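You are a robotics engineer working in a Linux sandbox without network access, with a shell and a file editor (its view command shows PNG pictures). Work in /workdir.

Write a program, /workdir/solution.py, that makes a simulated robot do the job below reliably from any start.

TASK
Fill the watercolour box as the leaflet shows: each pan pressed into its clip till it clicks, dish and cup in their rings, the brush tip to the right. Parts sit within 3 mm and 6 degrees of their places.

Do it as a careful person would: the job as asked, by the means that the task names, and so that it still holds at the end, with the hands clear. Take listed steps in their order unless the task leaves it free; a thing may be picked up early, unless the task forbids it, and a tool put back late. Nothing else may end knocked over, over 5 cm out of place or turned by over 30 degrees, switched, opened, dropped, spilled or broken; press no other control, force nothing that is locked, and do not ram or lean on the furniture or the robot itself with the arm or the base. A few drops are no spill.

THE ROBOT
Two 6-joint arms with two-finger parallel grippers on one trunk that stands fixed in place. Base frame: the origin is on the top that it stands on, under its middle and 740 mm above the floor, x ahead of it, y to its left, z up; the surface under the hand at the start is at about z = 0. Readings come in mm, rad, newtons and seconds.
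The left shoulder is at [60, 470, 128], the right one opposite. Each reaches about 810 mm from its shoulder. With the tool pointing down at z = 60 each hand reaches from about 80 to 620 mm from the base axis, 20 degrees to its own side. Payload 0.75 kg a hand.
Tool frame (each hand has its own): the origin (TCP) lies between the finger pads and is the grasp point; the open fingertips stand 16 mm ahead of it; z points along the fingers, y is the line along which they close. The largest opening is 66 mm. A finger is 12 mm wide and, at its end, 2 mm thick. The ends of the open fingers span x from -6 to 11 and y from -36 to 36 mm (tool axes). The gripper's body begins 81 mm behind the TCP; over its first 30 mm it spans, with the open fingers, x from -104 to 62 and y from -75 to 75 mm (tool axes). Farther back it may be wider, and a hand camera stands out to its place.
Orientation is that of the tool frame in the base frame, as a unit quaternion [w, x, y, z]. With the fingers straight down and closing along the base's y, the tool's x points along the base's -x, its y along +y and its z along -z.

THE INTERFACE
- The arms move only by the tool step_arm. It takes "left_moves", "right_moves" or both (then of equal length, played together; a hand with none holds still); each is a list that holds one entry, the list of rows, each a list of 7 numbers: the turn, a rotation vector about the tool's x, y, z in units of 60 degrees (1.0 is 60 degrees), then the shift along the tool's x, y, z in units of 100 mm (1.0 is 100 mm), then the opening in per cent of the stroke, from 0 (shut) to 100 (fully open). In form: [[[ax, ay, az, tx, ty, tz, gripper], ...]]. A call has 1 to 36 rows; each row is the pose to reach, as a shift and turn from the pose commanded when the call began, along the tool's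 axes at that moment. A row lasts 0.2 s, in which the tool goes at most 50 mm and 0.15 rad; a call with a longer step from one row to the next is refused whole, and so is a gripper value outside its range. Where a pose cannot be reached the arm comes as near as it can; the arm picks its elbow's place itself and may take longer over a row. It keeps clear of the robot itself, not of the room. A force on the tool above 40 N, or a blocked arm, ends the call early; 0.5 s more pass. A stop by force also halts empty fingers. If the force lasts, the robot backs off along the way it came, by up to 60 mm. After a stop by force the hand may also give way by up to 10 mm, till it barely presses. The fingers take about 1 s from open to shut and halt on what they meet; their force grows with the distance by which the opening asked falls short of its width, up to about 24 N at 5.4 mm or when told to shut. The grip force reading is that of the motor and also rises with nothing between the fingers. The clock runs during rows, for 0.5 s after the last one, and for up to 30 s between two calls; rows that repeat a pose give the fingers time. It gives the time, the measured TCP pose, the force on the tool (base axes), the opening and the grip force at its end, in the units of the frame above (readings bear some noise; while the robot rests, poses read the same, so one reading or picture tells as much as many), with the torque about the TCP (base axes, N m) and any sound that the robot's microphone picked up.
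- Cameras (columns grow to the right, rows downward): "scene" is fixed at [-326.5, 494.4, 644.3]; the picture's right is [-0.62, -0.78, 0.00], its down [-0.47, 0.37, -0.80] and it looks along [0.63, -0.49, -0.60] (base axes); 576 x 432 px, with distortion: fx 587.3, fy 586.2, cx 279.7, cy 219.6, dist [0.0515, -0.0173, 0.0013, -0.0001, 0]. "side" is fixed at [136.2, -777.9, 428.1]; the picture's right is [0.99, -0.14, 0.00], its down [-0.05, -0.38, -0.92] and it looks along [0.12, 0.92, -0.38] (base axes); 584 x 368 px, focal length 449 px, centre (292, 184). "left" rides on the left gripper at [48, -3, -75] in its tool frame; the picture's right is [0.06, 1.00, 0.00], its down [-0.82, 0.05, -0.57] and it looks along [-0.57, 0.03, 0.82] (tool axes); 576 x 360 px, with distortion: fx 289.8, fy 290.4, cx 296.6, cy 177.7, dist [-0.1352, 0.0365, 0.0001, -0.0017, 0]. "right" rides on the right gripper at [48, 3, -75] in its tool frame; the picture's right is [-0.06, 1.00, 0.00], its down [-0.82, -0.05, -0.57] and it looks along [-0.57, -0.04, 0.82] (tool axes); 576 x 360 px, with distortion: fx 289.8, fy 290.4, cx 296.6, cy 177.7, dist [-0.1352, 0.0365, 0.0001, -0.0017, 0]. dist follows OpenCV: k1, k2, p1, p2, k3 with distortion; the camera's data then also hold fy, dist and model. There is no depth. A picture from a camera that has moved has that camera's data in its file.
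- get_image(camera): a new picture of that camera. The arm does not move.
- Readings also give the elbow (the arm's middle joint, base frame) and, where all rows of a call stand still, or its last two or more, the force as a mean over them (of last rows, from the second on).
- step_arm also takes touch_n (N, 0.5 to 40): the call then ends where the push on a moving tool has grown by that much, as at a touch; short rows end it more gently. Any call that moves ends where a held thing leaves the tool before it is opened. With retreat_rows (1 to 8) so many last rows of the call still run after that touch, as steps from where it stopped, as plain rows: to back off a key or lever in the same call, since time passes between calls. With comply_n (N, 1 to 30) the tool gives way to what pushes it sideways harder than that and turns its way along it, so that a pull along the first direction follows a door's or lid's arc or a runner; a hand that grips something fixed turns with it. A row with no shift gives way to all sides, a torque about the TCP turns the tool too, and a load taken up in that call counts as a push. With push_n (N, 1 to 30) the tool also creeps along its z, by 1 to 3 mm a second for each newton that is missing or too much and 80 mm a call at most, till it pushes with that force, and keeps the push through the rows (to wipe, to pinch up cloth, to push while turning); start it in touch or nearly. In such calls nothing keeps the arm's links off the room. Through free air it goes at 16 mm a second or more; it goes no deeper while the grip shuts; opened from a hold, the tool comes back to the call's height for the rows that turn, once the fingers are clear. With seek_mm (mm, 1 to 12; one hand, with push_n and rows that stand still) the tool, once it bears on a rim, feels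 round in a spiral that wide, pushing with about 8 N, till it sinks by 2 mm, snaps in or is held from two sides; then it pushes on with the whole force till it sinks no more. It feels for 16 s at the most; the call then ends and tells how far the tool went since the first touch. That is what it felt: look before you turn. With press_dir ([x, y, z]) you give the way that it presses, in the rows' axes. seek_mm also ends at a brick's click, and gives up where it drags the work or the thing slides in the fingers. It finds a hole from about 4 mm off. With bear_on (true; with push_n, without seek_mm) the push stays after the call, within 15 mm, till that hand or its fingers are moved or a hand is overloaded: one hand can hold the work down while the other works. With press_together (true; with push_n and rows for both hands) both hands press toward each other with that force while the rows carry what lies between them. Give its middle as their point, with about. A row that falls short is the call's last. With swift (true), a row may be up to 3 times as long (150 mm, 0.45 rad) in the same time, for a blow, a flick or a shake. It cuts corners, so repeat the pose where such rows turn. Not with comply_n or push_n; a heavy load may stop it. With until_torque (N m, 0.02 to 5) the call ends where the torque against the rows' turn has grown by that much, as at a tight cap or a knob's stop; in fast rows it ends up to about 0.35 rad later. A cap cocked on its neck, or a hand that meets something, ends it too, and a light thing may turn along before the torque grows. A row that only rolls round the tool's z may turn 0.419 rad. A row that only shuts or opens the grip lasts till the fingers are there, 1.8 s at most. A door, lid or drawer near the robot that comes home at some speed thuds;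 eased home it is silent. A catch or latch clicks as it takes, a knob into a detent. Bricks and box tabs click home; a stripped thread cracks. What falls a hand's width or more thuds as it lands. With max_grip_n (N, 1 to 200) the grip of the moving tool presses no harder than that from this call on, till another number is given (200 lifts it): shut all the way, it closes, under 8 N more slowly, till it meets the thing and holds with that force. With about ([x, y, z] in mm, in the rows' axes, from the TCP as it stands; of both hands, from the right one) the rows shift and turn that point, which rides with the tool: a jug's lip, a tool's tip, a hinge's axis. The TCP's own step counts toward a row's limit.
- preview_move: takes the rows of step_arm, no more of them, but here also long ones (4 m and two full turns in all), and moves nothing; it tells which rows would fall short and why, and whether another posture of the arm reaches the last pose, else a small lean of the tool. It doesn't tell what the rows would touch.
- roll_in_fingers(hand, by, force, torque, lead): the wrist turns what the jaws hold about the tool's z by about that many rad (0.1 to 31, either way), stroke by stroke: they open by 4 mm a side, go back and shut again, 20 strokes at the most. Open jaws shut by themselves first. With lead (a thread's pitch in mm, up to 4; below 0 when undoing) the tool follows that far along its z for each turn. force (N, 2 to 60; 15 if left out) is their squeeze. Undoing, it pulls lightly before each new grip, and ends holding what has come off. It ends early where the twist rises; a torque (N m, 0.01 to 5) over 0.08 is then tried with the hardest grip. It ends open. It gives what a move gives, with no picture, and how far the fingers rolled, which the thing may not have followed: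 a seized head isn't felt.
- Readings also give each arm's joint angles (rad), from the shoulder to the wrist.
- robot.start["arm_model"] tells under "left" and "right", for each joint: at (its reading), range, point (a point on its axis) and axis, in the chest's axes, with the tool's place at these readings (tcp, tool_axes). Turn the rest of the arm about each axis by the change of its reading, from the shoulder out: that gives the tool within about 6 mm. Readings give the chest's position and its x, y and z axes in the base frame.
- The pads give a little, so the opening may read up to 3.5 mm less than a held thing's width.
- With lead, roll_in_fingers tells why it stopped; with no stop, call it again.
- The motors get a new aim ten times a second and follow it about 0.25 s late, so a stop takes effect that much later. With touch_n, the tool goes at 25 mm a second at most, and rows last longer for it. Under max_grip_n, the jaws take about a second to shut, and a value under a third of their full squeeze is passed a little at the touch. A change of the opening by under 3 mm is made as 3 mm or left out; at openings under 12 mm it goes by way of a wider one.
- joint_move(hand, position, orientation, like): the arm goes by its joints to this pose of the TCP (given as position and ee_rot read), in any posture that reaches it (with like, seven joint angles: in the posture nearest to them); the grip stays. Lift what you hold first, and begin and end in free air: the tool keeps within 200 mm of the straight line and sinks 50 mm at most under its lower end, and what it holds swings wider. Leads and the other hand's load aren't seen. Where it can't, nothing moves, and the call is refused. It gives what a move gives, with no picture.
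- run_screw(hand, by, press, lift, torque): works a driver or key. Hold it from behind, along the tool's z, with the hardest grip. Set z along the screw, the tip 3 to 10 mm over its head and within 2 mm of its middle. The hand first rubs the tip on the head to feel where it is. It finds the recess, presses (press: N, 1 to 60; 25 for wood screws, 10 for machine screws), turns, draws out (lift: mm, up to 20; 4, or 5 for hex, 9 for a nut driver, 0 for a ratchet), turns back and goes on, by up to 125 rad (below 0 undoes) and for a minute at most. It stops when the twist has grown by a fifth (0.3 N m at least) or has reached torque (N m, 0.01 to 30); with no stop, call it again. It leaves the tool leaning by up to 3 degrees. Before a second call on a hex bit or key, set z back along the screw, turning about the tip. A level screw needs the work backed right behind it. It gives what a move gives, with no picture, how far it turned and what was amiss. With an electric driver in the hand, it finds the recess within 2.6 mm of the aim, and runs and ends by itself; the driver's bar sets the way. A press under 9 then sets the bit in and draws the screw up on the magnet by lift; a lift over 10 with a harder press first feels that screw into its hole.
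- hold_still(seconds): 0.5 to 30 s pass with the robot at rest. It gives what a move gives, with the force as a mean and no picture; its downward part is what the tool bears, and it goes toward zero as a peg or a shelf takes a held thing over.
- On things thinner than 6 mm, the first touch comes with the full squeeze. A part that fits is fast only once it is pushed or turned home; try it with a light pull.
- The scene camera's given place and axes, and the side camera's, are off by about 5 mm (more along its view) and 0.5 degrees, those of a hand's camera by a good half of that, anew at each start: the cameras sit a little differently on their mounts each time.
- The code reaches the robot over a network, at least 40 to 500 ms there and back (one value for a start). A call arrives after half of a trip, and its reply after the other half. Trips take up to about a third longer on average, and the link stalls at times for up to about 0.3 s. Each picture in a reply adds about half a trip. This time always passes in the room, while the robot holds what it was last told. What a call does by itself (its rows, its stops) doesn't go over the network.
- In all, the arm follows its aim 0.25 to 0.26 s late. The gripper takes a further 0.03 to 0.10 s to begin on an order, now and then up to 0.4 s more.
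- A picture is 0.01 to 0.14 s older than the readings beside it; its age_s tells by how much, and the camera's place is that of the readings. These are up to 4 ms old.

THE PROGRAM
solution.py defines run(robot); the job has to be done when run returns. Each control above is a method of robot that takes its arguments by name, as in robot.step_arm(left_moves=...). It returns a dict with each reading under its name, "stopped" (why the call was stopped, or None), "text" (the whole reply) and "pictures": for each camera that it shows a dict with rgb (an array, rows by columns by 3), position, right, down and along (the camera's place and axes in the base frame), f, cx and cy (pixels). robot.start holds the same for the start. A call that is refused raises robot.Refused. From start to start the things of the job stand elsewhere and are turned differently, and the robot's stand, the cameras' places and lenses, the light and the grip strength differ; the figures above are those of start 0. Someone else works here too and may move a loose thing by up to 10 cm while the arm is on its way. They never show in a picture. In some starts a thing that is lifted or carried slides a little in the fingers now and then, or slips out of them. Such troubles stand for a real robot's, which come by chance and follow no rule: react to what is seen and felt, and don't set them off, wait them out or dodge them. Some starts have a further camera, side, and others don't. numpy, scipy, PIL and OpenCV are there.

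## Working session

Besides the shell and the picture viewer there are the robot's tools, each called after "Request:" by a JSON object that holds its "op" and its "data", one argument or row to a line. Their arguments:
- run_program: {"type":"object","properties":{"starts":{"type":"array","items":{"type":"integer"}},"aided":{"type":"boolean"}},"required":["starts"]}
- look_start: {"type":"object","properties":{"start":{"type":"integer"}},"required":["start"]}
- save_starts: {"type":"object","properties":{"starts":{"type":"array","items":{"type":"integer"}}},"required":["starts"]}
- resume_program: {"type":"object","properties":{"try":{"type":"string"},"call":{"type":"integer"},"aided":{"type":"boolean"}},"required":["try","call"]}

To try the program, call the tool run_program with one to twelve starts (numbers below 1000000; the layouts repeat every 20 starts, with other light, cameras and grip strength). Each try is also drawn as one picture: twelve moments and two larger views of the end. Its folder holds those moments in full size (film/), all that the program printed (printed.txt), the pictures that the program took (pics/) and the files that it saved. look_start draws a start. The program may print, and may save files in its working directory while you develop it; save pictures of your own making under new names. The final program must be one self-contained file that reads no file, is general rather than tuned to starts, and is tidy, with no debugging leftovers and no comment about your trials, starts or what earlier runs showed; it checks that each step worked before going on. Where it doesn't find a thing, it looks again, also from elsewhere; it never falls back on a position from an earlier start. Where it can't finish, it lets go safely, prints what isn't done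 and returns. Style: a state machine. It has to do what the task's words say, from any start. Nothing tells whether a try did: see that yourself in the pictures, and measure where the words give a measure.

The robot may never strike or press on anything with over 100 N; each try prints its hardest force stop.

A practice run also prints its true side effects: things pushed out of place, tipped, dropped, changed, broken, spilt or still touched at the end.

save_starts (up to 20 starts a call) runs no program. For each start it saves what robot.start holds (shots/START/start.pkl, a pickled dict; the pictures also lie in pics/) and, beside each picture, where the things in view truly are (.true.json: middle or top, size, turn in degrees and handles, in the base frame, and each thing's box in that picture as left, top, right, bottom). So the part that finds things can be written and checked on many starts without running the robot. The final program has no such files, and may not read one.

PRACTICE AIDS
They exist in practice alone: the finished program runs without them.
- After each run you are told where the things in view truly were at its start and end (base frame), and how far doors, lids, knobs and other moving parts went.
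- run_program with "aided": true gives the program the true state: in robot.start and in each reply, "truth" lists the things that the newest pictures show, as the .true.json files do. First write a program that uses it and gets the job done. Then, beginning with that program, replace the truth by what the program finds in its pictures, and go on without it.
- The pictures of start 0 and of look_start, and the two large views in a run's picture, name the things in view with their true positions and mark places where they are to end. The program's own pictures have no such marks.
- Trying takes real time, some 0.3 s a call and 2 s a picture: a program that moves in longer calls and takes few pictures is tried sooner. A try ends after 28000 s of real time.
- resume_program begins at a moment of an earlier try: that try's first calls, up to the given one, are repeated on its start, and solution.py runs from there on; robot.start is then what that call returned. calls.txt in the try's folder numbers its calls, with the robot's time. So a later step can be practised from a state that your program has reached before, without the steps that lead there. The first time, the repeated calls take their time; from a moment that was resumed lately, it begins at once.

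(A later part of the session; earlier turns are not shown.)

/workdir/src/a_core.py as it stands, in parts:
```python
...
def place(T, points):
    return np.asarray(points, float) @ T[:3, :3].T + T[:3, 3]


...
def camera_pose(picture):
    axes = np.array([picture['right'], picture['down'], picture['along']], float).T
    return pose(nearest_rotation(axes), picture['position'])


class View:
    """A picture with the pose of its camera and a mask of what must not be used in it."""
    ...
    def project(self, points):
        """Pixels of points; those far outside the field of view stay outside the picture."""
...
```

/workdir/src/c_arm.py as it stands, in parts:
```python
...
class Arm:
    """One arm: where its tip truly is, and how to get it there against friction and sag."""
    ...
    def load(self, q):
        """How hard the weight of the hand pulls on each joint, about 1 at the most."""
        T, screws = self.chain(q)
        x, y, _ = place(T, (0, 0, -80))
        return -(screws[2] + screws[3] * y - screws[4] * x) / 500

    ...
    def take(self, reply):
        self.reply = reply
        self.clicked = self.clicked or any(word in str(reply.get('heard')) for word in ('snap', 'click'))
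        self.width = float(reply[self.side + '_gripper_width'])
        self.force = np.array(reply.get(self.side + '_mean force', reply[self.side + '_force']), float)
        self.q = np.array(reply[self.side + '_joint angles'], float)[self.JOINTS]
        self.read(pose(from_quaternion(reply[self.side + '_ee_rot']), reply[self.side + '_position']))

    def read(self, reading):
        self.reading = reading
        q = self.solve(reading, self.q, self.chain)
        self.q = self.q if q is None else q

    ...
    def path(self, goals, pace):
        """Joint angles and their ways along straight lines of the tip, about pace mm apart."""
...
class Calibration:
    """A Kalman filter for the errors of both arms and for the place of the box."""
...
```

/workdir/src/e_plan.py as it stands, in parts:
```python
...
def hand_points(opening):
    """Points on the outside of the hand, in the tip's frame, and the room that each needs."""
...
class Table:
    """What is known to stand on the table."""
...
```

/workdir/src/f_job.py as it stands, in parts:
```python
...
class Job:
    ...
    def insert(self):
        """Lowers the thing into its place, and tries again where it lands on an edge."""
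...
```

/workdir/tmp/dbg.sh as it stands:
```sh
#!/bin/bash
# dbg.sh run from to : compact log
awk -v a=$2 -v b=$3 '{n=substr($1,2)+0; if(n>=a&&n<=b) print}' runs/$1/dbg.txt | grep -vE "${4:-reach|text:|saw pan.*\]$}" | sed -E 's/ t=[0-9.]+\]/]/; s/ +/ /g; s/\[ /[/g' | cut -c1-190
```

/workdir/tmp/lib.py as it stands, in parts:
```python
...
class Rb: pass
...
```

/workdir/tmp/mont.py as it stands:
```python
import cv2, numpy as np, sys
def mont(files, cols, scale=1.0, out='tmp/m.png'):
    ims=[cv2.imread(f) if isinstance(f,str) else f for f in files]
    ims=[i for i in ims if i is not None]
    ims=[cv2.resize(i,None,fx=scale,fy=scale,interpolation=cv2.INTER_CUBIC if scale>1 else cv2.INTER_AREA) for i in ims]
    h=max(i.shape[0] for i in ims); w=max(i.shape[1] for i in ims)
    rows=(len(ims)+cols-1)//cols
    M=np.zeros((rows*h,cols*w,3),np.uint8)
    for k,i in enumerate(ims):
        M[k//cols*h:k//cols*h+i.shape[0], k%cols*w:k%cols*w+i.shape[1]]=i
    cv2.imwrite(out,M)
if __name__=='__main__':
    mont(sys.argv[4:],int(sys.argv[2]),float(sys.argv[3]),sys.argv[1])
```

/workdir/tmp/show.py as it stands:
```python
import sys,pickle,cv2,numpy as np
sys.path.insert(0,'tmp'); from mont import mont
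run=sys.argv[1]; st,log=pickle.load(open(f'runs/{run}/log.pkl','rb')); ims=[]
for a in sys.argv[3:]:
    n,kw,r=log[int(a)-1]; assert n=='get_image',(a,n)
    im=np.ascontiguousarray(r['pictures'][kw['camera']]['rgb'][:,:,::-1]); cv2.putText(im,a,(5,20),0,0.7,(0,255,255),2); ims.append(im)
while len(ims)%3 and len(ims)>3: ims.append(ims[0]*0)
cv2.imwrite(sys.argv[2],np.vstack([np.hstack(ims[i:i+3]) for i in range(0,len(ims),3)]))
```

```bash
cd /workdir && export OMP_NUM_THREADS=1 OPENBLAS_NUM_THREADS=1 && python3 - <<'E'
import pickle,numpy as np,re
for run,rng in(('012_start0',range(183,192)),('013_start6',range(180,188))):
    st,log=pickle.load(open(f'runs/{run}/log.pkl','rb'))
    for i in rng:
        n,kw,r=log[i-1]
        if n=='step_arm': print(i,r['left_position'],r['left_force'],r.get('left_mean force'),r.get('heard'),r['left_gripper_width'])
    for n,kw,r in log[::-1]:
        if r.get('truth') and sum('pan' in t['name'] for t in r['truth'])>=8:
            for t in r['truth']: print(t)
            break
E
cat start0/pics/000_scene.true.json 2>/dev/null | head -50; ls start0/pics
```

```text
183 [278.5, 99.5, 34.3] [1.3, -1.7, 9.5] [1.4, -1.82, 8.62] None 29.0
184 [278.3, 99.7, 34.0] [1.5, -4.0, 13.4] [1.81, -4.11, 13.61] None 29.0
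185 [278.4, 99.8, 33.3] [2.8, -4.6, 19.8] [2.83, -5.4, 17.7] None 29.0
186 [278.3, 100.0, 33.3] [3.4, -5.2, 21.6] [2.8, -5.06, 21.07] None 29.0
187 [278.2, 100.2, 33.3] [4.3, -6.3, 27.3] [3.75, -7.18, 27.19] snap 29.0
188 [278.4, 100.7, 33.3] [1.0, -2.2, 0.6] None pop 29.0
189 [278.3, 100.7, 33.4] [1.3, -2.7, -1.3] [1.76, -2.66, -0.95] snap 38.1
190 [279.3, 101.3, 55.4] [0.6, -0.3, -3.1] None None 38.1
191 [279.1, 100.4, 56.4] [0.5, -0.8, -3.1] [-0.01, -0.88, -2.94] None 45.1
{'name': 'porcelain mixing dish', 'centre': [335.0, -60.0, 24.0], 'size': [49.0, 49.0, 16.0], 'yaw': -158.0, 'tilt': 0, 'foot_top_z': [16.0, 32.0]}
{'name': 'copper water cup', 'centre': [275.0, -62.0, 33.0], 'size': [33.0, 33.0, 34.0], 'yaw': -150.0, 'tilt': 0, 'foot_top_z': [16.0, 50.0]}
{'name': 'pocket brush', 'centre': [237.0, 32.0, 27.0], 'size': [153.0, 10.0, 10.0], 'yaw': -89.0, 'tilt': 9, 'foot_top_z': [21.0, 33.0]}
{'name': 'paint pan', 'centre': [335.0, 94.0, 22.0], 'size': [19.0, 30.0, 12.0], 'yaw': 90.0, 'tilt': 0, 'foot_top_z': [16.0, 28.0]}
{'name': 'paint pan', 'centre': [335.0, 68.0, 22.0], 'size': [19.0, 30.0, 12.0], 'yaw': 91.0, 'tilt': 0, 'foot_top_z': [16.0, 28.0]}
{'name': 'paint pan', 'centre': [336.0, 42.0, 22.0], 'size': [19.0, 30.0, 12.0], 'yaw': 90.0, 'tilt': 0, 'foot_top_z': [16.0, 28.0]}
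{'name': 'paint pan', 'centre': [336.0, 16.0, 22.0], 'size': [19.0, 30.0, 12.0], 'yaw': 91.0, 'tilt': 0, 'foot_top_z': [16.0, 28.0]}
{'name': 'paint pan', 'centre': [336.0, -10.0, 22.0], 'size': [19.0, 30.0, 12.0], 'yaw': 91.0, 'tilt': 0, 'foot_top_z': [16.0, 28.0]}
{'name': 'paint pan', 'centre': [279.0, 94.0, 22.0], 'size': [19.0, 30.0, 12.0], 'yaw': -90.0, 'tilt': 0, 'foot_top_z': [16.0, 27.0]}
{'name': 'paint pan', 'centre': [279.0, 68.0, 22.0], 'size': [19.0, 30.0, 12.0], 'yaw': 91.0, 'tilt': 0, 'foot_top_z': [16.0, 28.0]}
{'name': 'paint pan', 'centre': [280.0, 42.0, 22.0], 'size': [19.0, 30.0, 12.0], 'yaw': -89.0, 'tilt': 0, 'foot_top_z': [16.0, 28.0]}
{'name': 'paint pan', 'centre': [280.0, 16.0, 22.0], 'size': [19.0, 30.0, 12.0], 'yaw': -89.0, 'tilt': 0, 'foot_top_z': [16.0, 28.0]}
{'name': 'paint pan', 'centre': [280.0, -10.0, 22.0], 'size': [19.0, 30.0, 12.0], 'yaw': 91.0, 'tilt': 0, 'foot_top_z': [16.0, 28.0]}
180 [345.2, -94.9, 35.3] [-0.8, 1.2, 7.9] [-1.41, 1.43, 8.09] None 29.2
181 [345.2, -94.7, 35.1] [4.6, -8.2, 16.4] [3.49, -7.89, 14.87] None 29.2
182 [345.4, -94.3, 34.5] [2.9, -7.4, 19.9] [2.44, -7.61, 17.96] snap 29.2
183 [345.3, -95.1, 35.6] [-2.8, 4.0, 2.8] None pop 29.2
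184 [344.4, -95.0, 34.7] [-2.1, 3.5, -1.0] [0.28, 0.03, -0.47] None 38.2
185 [344.1, -94.4, 54.2] [1.0, -0.5, -2.2] None None 38.2
186 [344.8, -95.1, 57.5] [0.1, 0.8, -3.1] [-0.43, 0.73, -2.35] None 45.0
{'name': 'porcelain mixing dish', 'centre': [331.0, -164.0, 24.0], 'size': [49.0, 49.0, 16.0], 'yaw': -35.0, 'tilt': 0, 'foot_top_z': [16.0, 32.0]}
{'name': 'copper water cup', 'centre': [273.0, -164.0, 33.0], 'size': [33.0, 33.0, 34.0], 'yaw': -57.0, 'tilt': 0, 'foot_top_z': [16.0, 50.0]}
{'name': 'pocket brush', 'centre': [236.0, -73.0, 27.0], 'size': [153.0, 10.0, 10.0], 'yaw': -90.0, 'tilt': 9, 'foot_top_z': [21.0, 33.0]}
{'name': 'paint pan', 'centre': [336.0, -9.0, 22.0], 'size': [19.0, 30.0, 12.0], 'yaw': -91.0, 'tilt': 0, 'foot_top_z': [16.0, 28.0]}
{'name': 'paint pan', 'centre': [335.0, -35.0, 22.0], 'size': [19.0, 30.0, 12.0], 'yaw': 89.0, 'tilt': 0, 'foot_top_z': [16.0, 28.0]}
{'name': 'paint pan', 'centre': [335.0, -61.0, 22.0], 'size': [19.0, 30.0, 12.0], 'yaw': 89.0, 'tilt': 0, 'foot_top_z': [16.0, 28.0]}
{'name': 'paint pan', 'centre': [335.0, -87.0, 22.0], 'size': [19.0, 30.0, 12.0], 'yaw': 89.0, 'tilt': 0, 'foot_top_z': [16.0, 28.0]}
{'name': 'paint pan', 'centre': [335.0, -113.0, 23.0], 'size': [19.0, 30.0, 12.0], 'yaw': 90.0, 'tilt': 0, 'foot_top_z': [17.0, 29.0]}
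{'name': 'paint pan', 'centre': [280.0, -9.0, 22.0], 'size': [19.0, 30.0, 12.0], 'yaw': 89.0, 'tilt': 0, 'foot_top_z': [16.0, 28.0]}
{'name': 'paint pan', 'centre': [279.0, -35.0, 22.0], 'size': [19.0, 30.0, 12.0], 'yaw': 89.0, 'tilt': 0, 'foot_top_z': [16.0, 28.0]}
{'name': 'paint pan', 'centre': [279.0, -61.0, 22.0], 'size': [19.0, 30.0, 12.0], 'yaw': -91.0, 'tilt': 0, 'foot_top_z': [16.0, 28.0]}
{'name': 'paint pan', 'centre': [279.0, -87.0, 22.0], 'size': [19.0, 30.0, 12.0], 'yaw': 89.0, 'tilt': 0, 'foot_top_z': [16.0, 28.0]}
{'name': 'paint pan', 'centre': [279.0, -113.0, 22.0], 'size': [19.0, 30.0, 12.0], 'yaw': -91.0, 'tilt': 0, 'foot_top_z': [16.0, 28.0]}
{'name': 'enamel paint box', 'centre': [291.0, -91.0, 20.0], 'size': [216.0, 156.0, 16.0], 'yaw': -91.0, 'tilt': 0, 'foot_top_z': [12.0, 29.0]}
{'name': 'watercolour ware board', 'centre': [320.0, -90.0, 12.0], 'size': [700.0, 280.0, 24.0], 'yaw': -90.0, 'tilt': 0, 'foot_top_z': [0.0, 25.0]}
000_left.json
000_left.png
000_right.json
000_right.png
000_scene.json
000_scene.png
000_side.json
000_side.png
```

View /workdir/start0/pics/000_right.png

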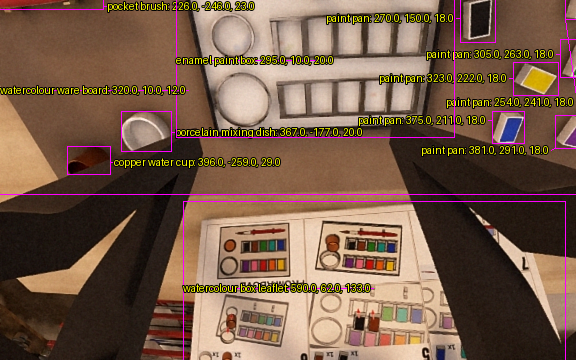

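```bash
cd /workdir && ls -lt tmp/*.png | head -60; ls runs/002_start11/pics runs/003_start11/pics | head -60; grep -ln "leaflet" tmp/*.py dev/*.py
```

```text
-rw-r--r-- 1 agent agent  898015 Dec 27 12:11 tmp/a.png
-rw-r--r-- 1 agent agent 1148977 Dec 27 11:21 tmp/m.png
-rw-r--r-- 1 agent agent  995744 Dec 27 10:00 tmp/b.png
-rw-r--r-- 1 agent agent 1223991 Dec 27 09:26 tmp/r6.png
-rw-r--r-- 1 agent agent  915318 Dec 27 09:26 tmp/r5.png
-rw-r--r-- 1 agent agent 1183848 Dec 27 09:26 tmp/r3.png
-rw-r--r-- 1 agent agent 1552753 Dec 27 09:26 tmp/r2.png
-rw-r--r-- 1 agent agent 1462990 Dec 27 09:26 tmp/r1.png
runs/002_start11/pics:
000_left.json
000_left.png
000_right.json
000_right.png
000_scene.json
000_scene.png
000_side.json
000_side.png

runs/003_start11/pics:
000_left.json
000_left.png
000_right.json
000_right.png
000_scene.json
000_scene.png
000_side.json
000_side.png
002_right.json
002_right.png
004_right.json
004_right.png
006_right.json
006_right.png
009_right.json
009_right.png
011_right.json
011_right.png
013_right.json
013_right.png
016_right.json
016_right.png
018_right.json
018_right.png
020_right.json
020_right.png
023_right.json
023_right.png
025_right.json
025_right.png
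027_right.json
027_right.png
030_right.json
030_right.png
032_right.json
032_right.png
034_right.json
034_right.png
037_right.json
037_right.png
038_scene.json
038_scene.png
039_side.json
039_side.png
041_left.json
041_left.png
043_left.json
043_left.png
tmp/d1.py
tmp/l1.py
```

```bash
cd /workdir && export OMP_NUM_THREADS=1 OPENBLAS_NUM_THREADS=1 && python3 - <<'E'
import sys,cv2; sys.path.insert(0,'tmp'); from mont import mont
import glob
fs=sorted(glob.glob('runs/003_start11/pics/0*_right.png'))[1:]+sorted(glob.glob('runs/003_start11/pics/04*_left.png'))
ims=[]
for f in fs:
    im=cv2.imread(f); cv2.putText(im,f[-13:-4],(5,25),0,0.9,(0,255,255),2); ims.append(im)
mont(ims,5,0.6,'tmp/a.png')
E
```

```text
(no output)
```

View /workdir/tmp/a.png

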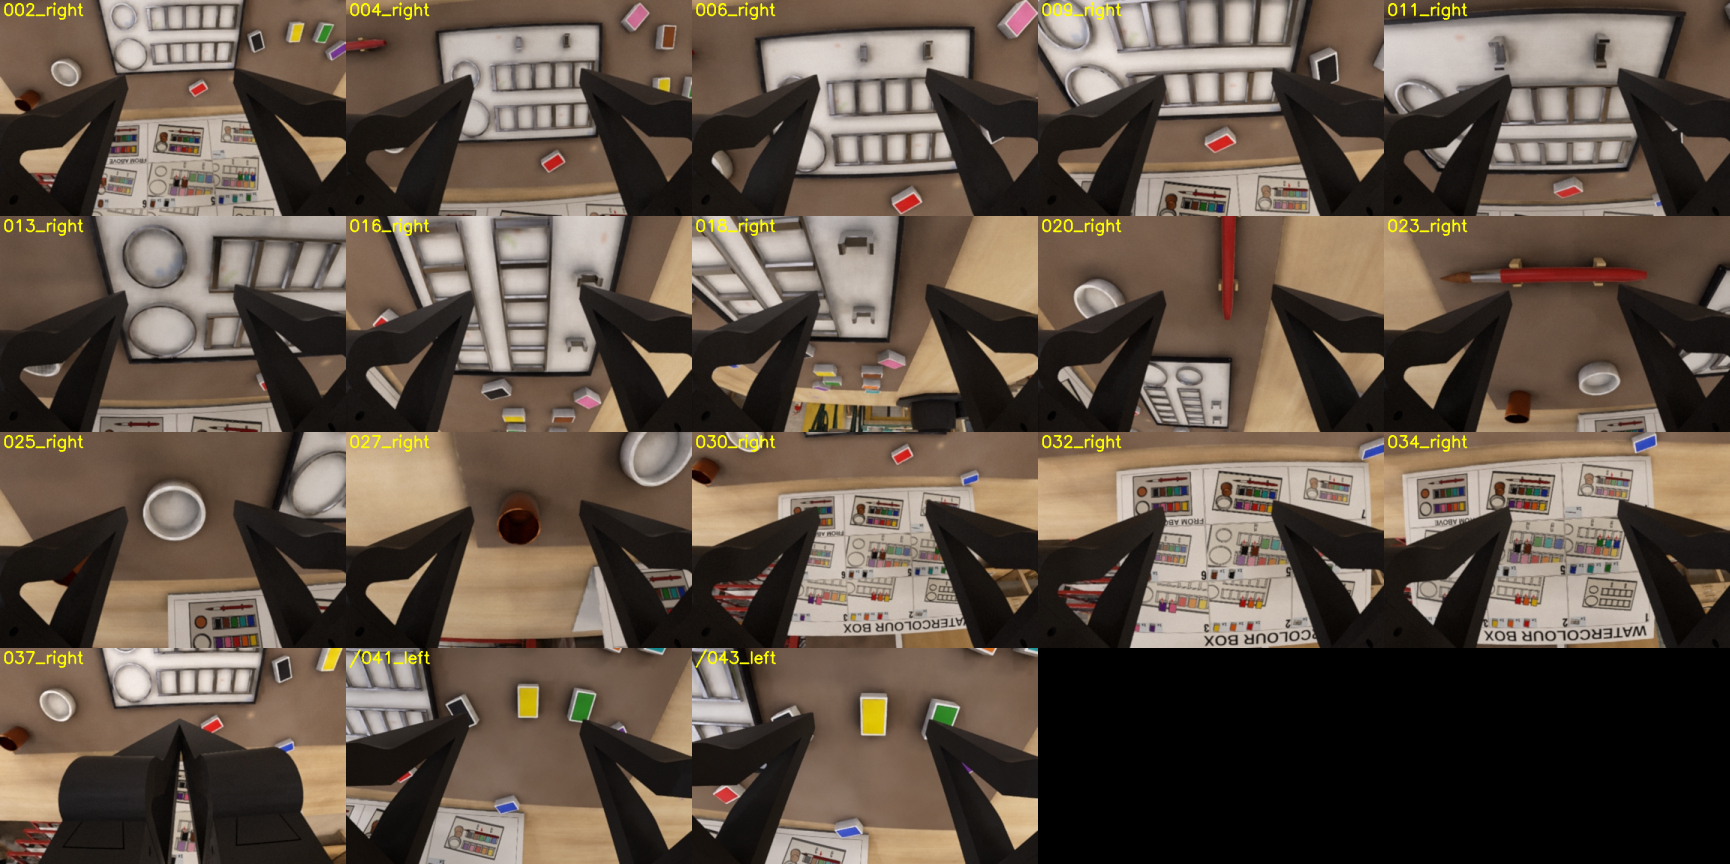

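```bash
cd /workdir && export OMP_NUM_THREADS=1 OPENBLAS_NUM_THREADS=1 && cat > tmp/lf.py <<'E'
exec(open('tmp/lib.py').read())
out=[]
for n in('032','034'):
    d=json.load(open(f'runs/003_start11/pics/{n}_right.json')); d['rgb']=cv2.imread(f'runs/003_start11/pics/{n}_right.png')[:,:,::-1]
    if 'f' not in d: d['f']=d['fx']
    v=View(d,camera_pose(d)); g=v.rgb.max(2)
    # undistort
    xs,ys=np.meshgrid(np.arange(-1.0,0.1,1/1400),np.arange(-0.55,0,1/1400)); P=np.dstack([xs,ys,np.ones_like(xs)])@v.T[:3,:3].T+v.eye
    im=cv2.remap(np.ascontiguousarray(d['rgb']),v.project(P).astype(np.float32),None,cv2.INTER_CUBIC)[:,:,::-1]
    cv2.imwrite(f'tmp/u{n}.png',im); out.append(im[100:650,100:1000])
mont(out,2,1,'tmp/a.png')
E
python3 tmp/lf.py
```

```text
(no output)
```

View /workdir/tmp/a.png

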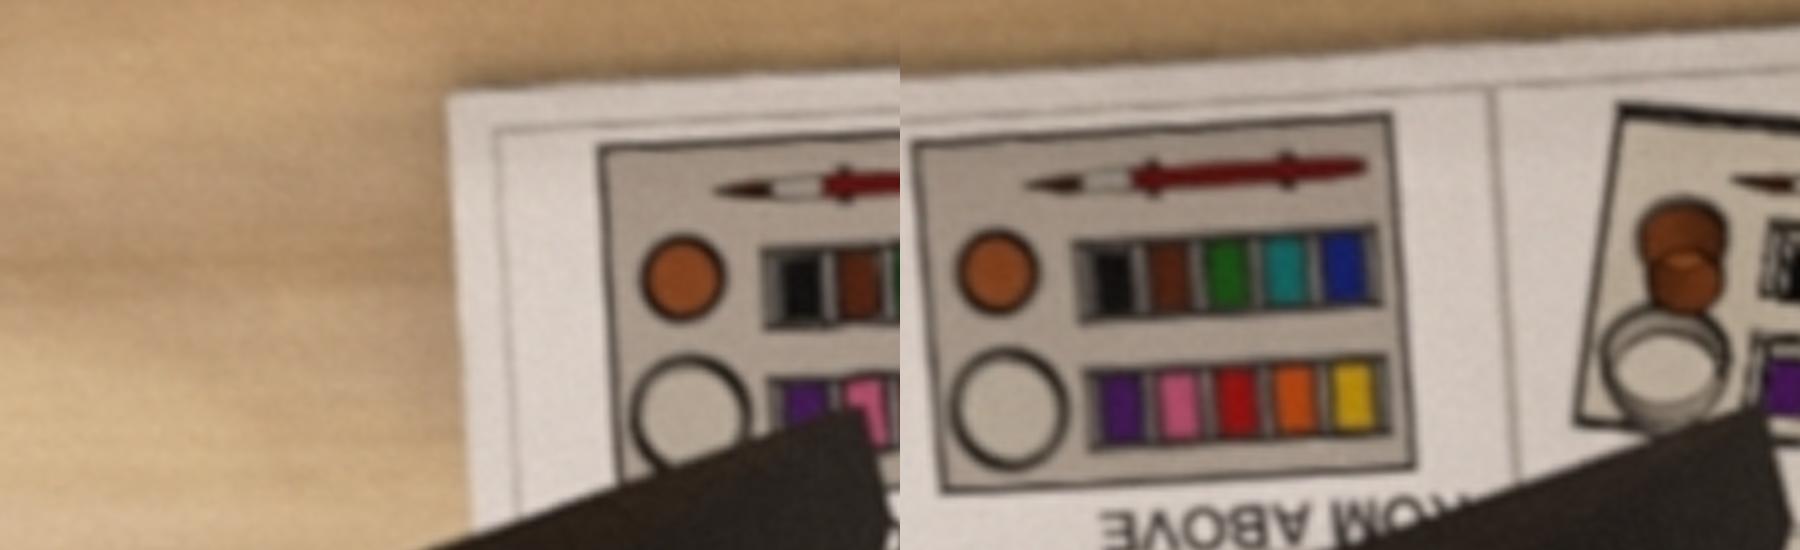

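```bash
cd /workdir && export OMP_NUM_THREADS=1 OPENBLAS_NUM_THREADS=1 && cat > tmp/g1.py <<'E'
exec(open('tmp/lib.py').read())
R=[]
for run in('012_start0','013_start4','013_start6','013_start14'):
    st,log=pickle.load(open(f'runs/{run}/log.pkl','rb')); r=Rb(); r.start=st
    arms={s:Arm(r,s) for s in('left','right')}; tb=Table(Calibration(list(arms.values())))
    for i,(n,kw,rep) in enumerate(log):
        if n!='step_arm': continue
        a=arms['left' if 'left_moves' in kw else 'right']; a.take(rep); P=place(a.tip,hand_points(a.width)[:,:3])
        d=np.hypot(*(P-a.shoulder)[:,:2].T); k=d.argmin(); d2=np.hypot(*P[:,:2].T); k2=d2.argmin()
        R.append((d[k],P[k,2],run,i+1,'out of reach' in rep['text'],hand_points(a.width)[k,:3],d2[k2],P[k2,2]))
for x in sorted(R,key=lambda x:x[0])[:25]: print(round(x[0]),round(x[1]),*x[2:6])
for x in sorted(R,key=lambda x:x[6])[:8]: print(round(x[6]),round(x[7]),*x[2:5])
E
python3 tmp/g1.py
```

```text
38 199 013_start4 284 False [-107.  -75.  -97.]
39 198 013_start4 296 False [-107.  -75.  -97.]
39 198 013_start4 308 False [-107.  -75.  -97.]
54 146 013_start6 217 False [-107.  -75. -135.]
57 106 013_start6 216 False [-107.  -75. -135.]
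57 106 013_start6 215 True [-107.  -75. -135.]
60 103 013_start6 214 True [-107.  -75. -135.]
60 108 013_start6 212 False [-107.  -75. -135.]
61 102 013_start6 210 True [-107.  -75. -135.]
63 200 013_start6 442 False [  59.  -75. -135.]
64 189 013_start6 220 False [  55.   55. -240.]
66 169 013_start6 223 False [  55.   55. -240.]
70 183 013_start6 222 False [  55.   55. -240.]
70 170 013_start6 224 False [  55.   55. -240.]
72 170 013_start6 225 False [  55.   55. -240.]
72 188 013_start6 226 False [  55.   55. -240.]
83 141 013_start4 389 False [ 59. -75. -97.]
83 129 013_start4 390 False [ 59. -75. -97.]
84 131 013_start4 391 False [ 59. -75. -97.]
85 132 013_start4 392 False [ 59. -75. -97.]
86 147 013_start4 393 False [ 59. -75. -97.]
87 160 013_start4 387 False [ 59. -75. -97.]
88 352 013_start6 219 False [  55.   55. -240.]
94 297 013_start6 55 False [  55.   55. -240.]
98 167 013_start14 341 False [ 59. -75. -97.]
57 163 013_start4 552 False
57 163 013_start4 553 False
57 169 013_start4 550 False
58 169 013_start4 549 False
58 164 013_start4 551 False
58 170 013_start4 548 False
58 173 013_start4 545 False
58 163 013_start4 554 False
```

```bash
cd /workdir && export OMP_NUM_THREADS=1 OPENBLAS_NUM_THREADS=1 && tmp/dbg.sh 013_start14 20 32 "reach|cal" ; python3 tmp/show.py 013_start14 tmp/a.png 24 26 28 307 309 316
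```

```text
[20] == survey None
[28] board [273.67 -46.97 0. 0. 0. -1. ] leaflet [470.66 -78.41 0. 0. 0. -1.75] box [249.74 -42.97 0. 0. 0. -0.41]
[28] saw brush [181.81 -299.62 17.19 0. -0. 89.42] 0.87 None
[28] saw dish [393.15 -245.39 19.5 -0. 0. 176.88] 0.97 None
[28] saw cup [357.64 -437.31 16.52 -71.81 67.63 71.81] 0.9 None
[28] saw brush [178.39 -298.04 22.72 0. -0. 89.57] 0.84 None
[28] saw dish [391.98 -245.03 19.51 0. -0. 177.89] 0.93 None
[28] saw dish [391.48 -244.63 19.65 0. -0. 177.6 ] 0.82 None
[28] saw dish [391.26 -244.29 20.14 0. -0. 176.87] 0.99 None
[28] saw cup [357.59 -436.45 16.43 -71.87 67.59 71.87] 0.9 None
[28] == choose None
```

View /workdir/tmp/a.png

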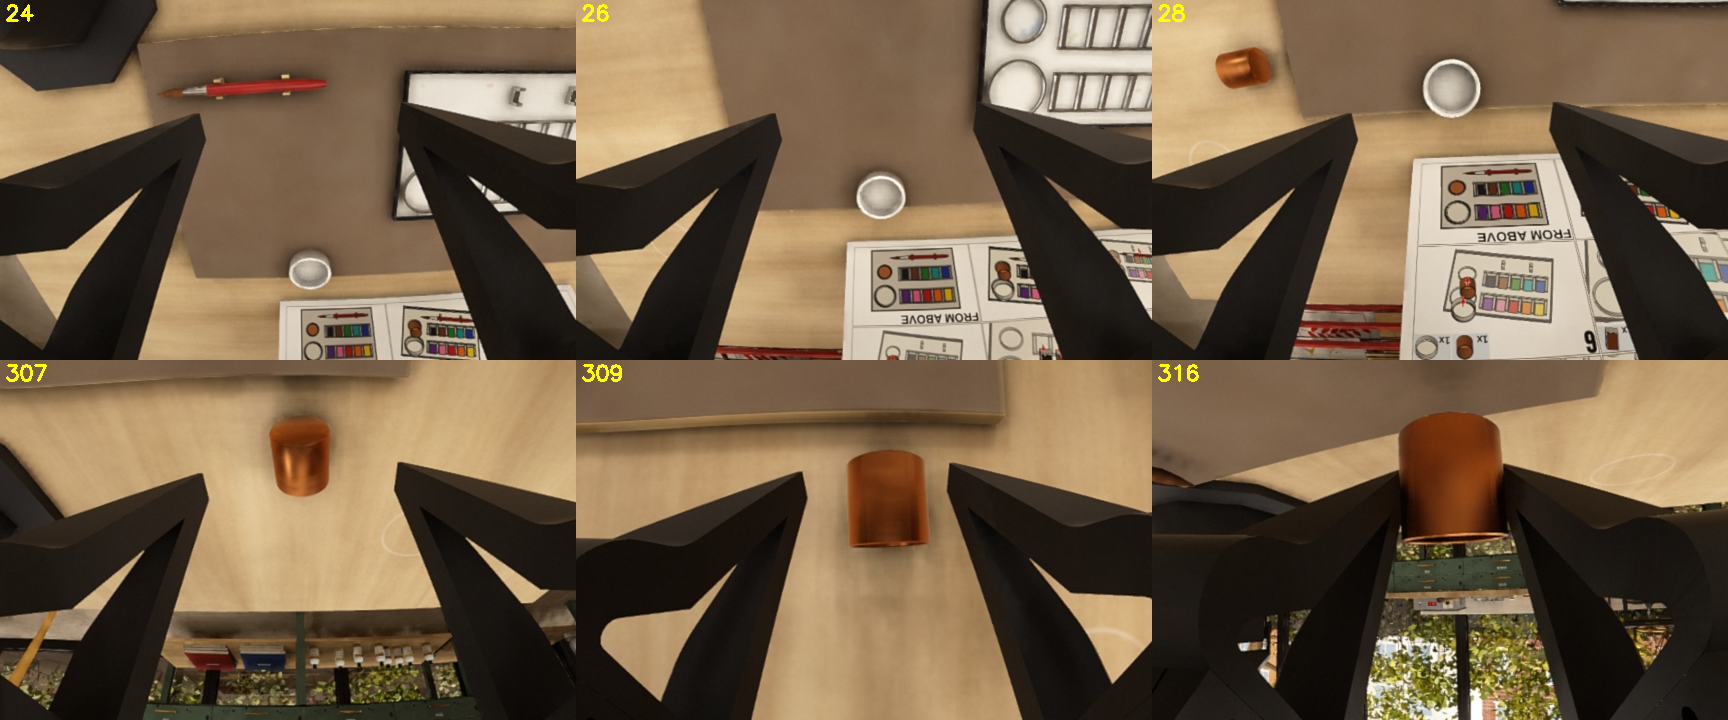

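```bash
cd /workdir && export OMP_NUM_THREADS=1 OPENBLAS_NUM_THREADS=1 && python3 tmp/show.py 013_start4 tmp/a.png 280 282 285 250 309 107
```

```text
(no output)
```

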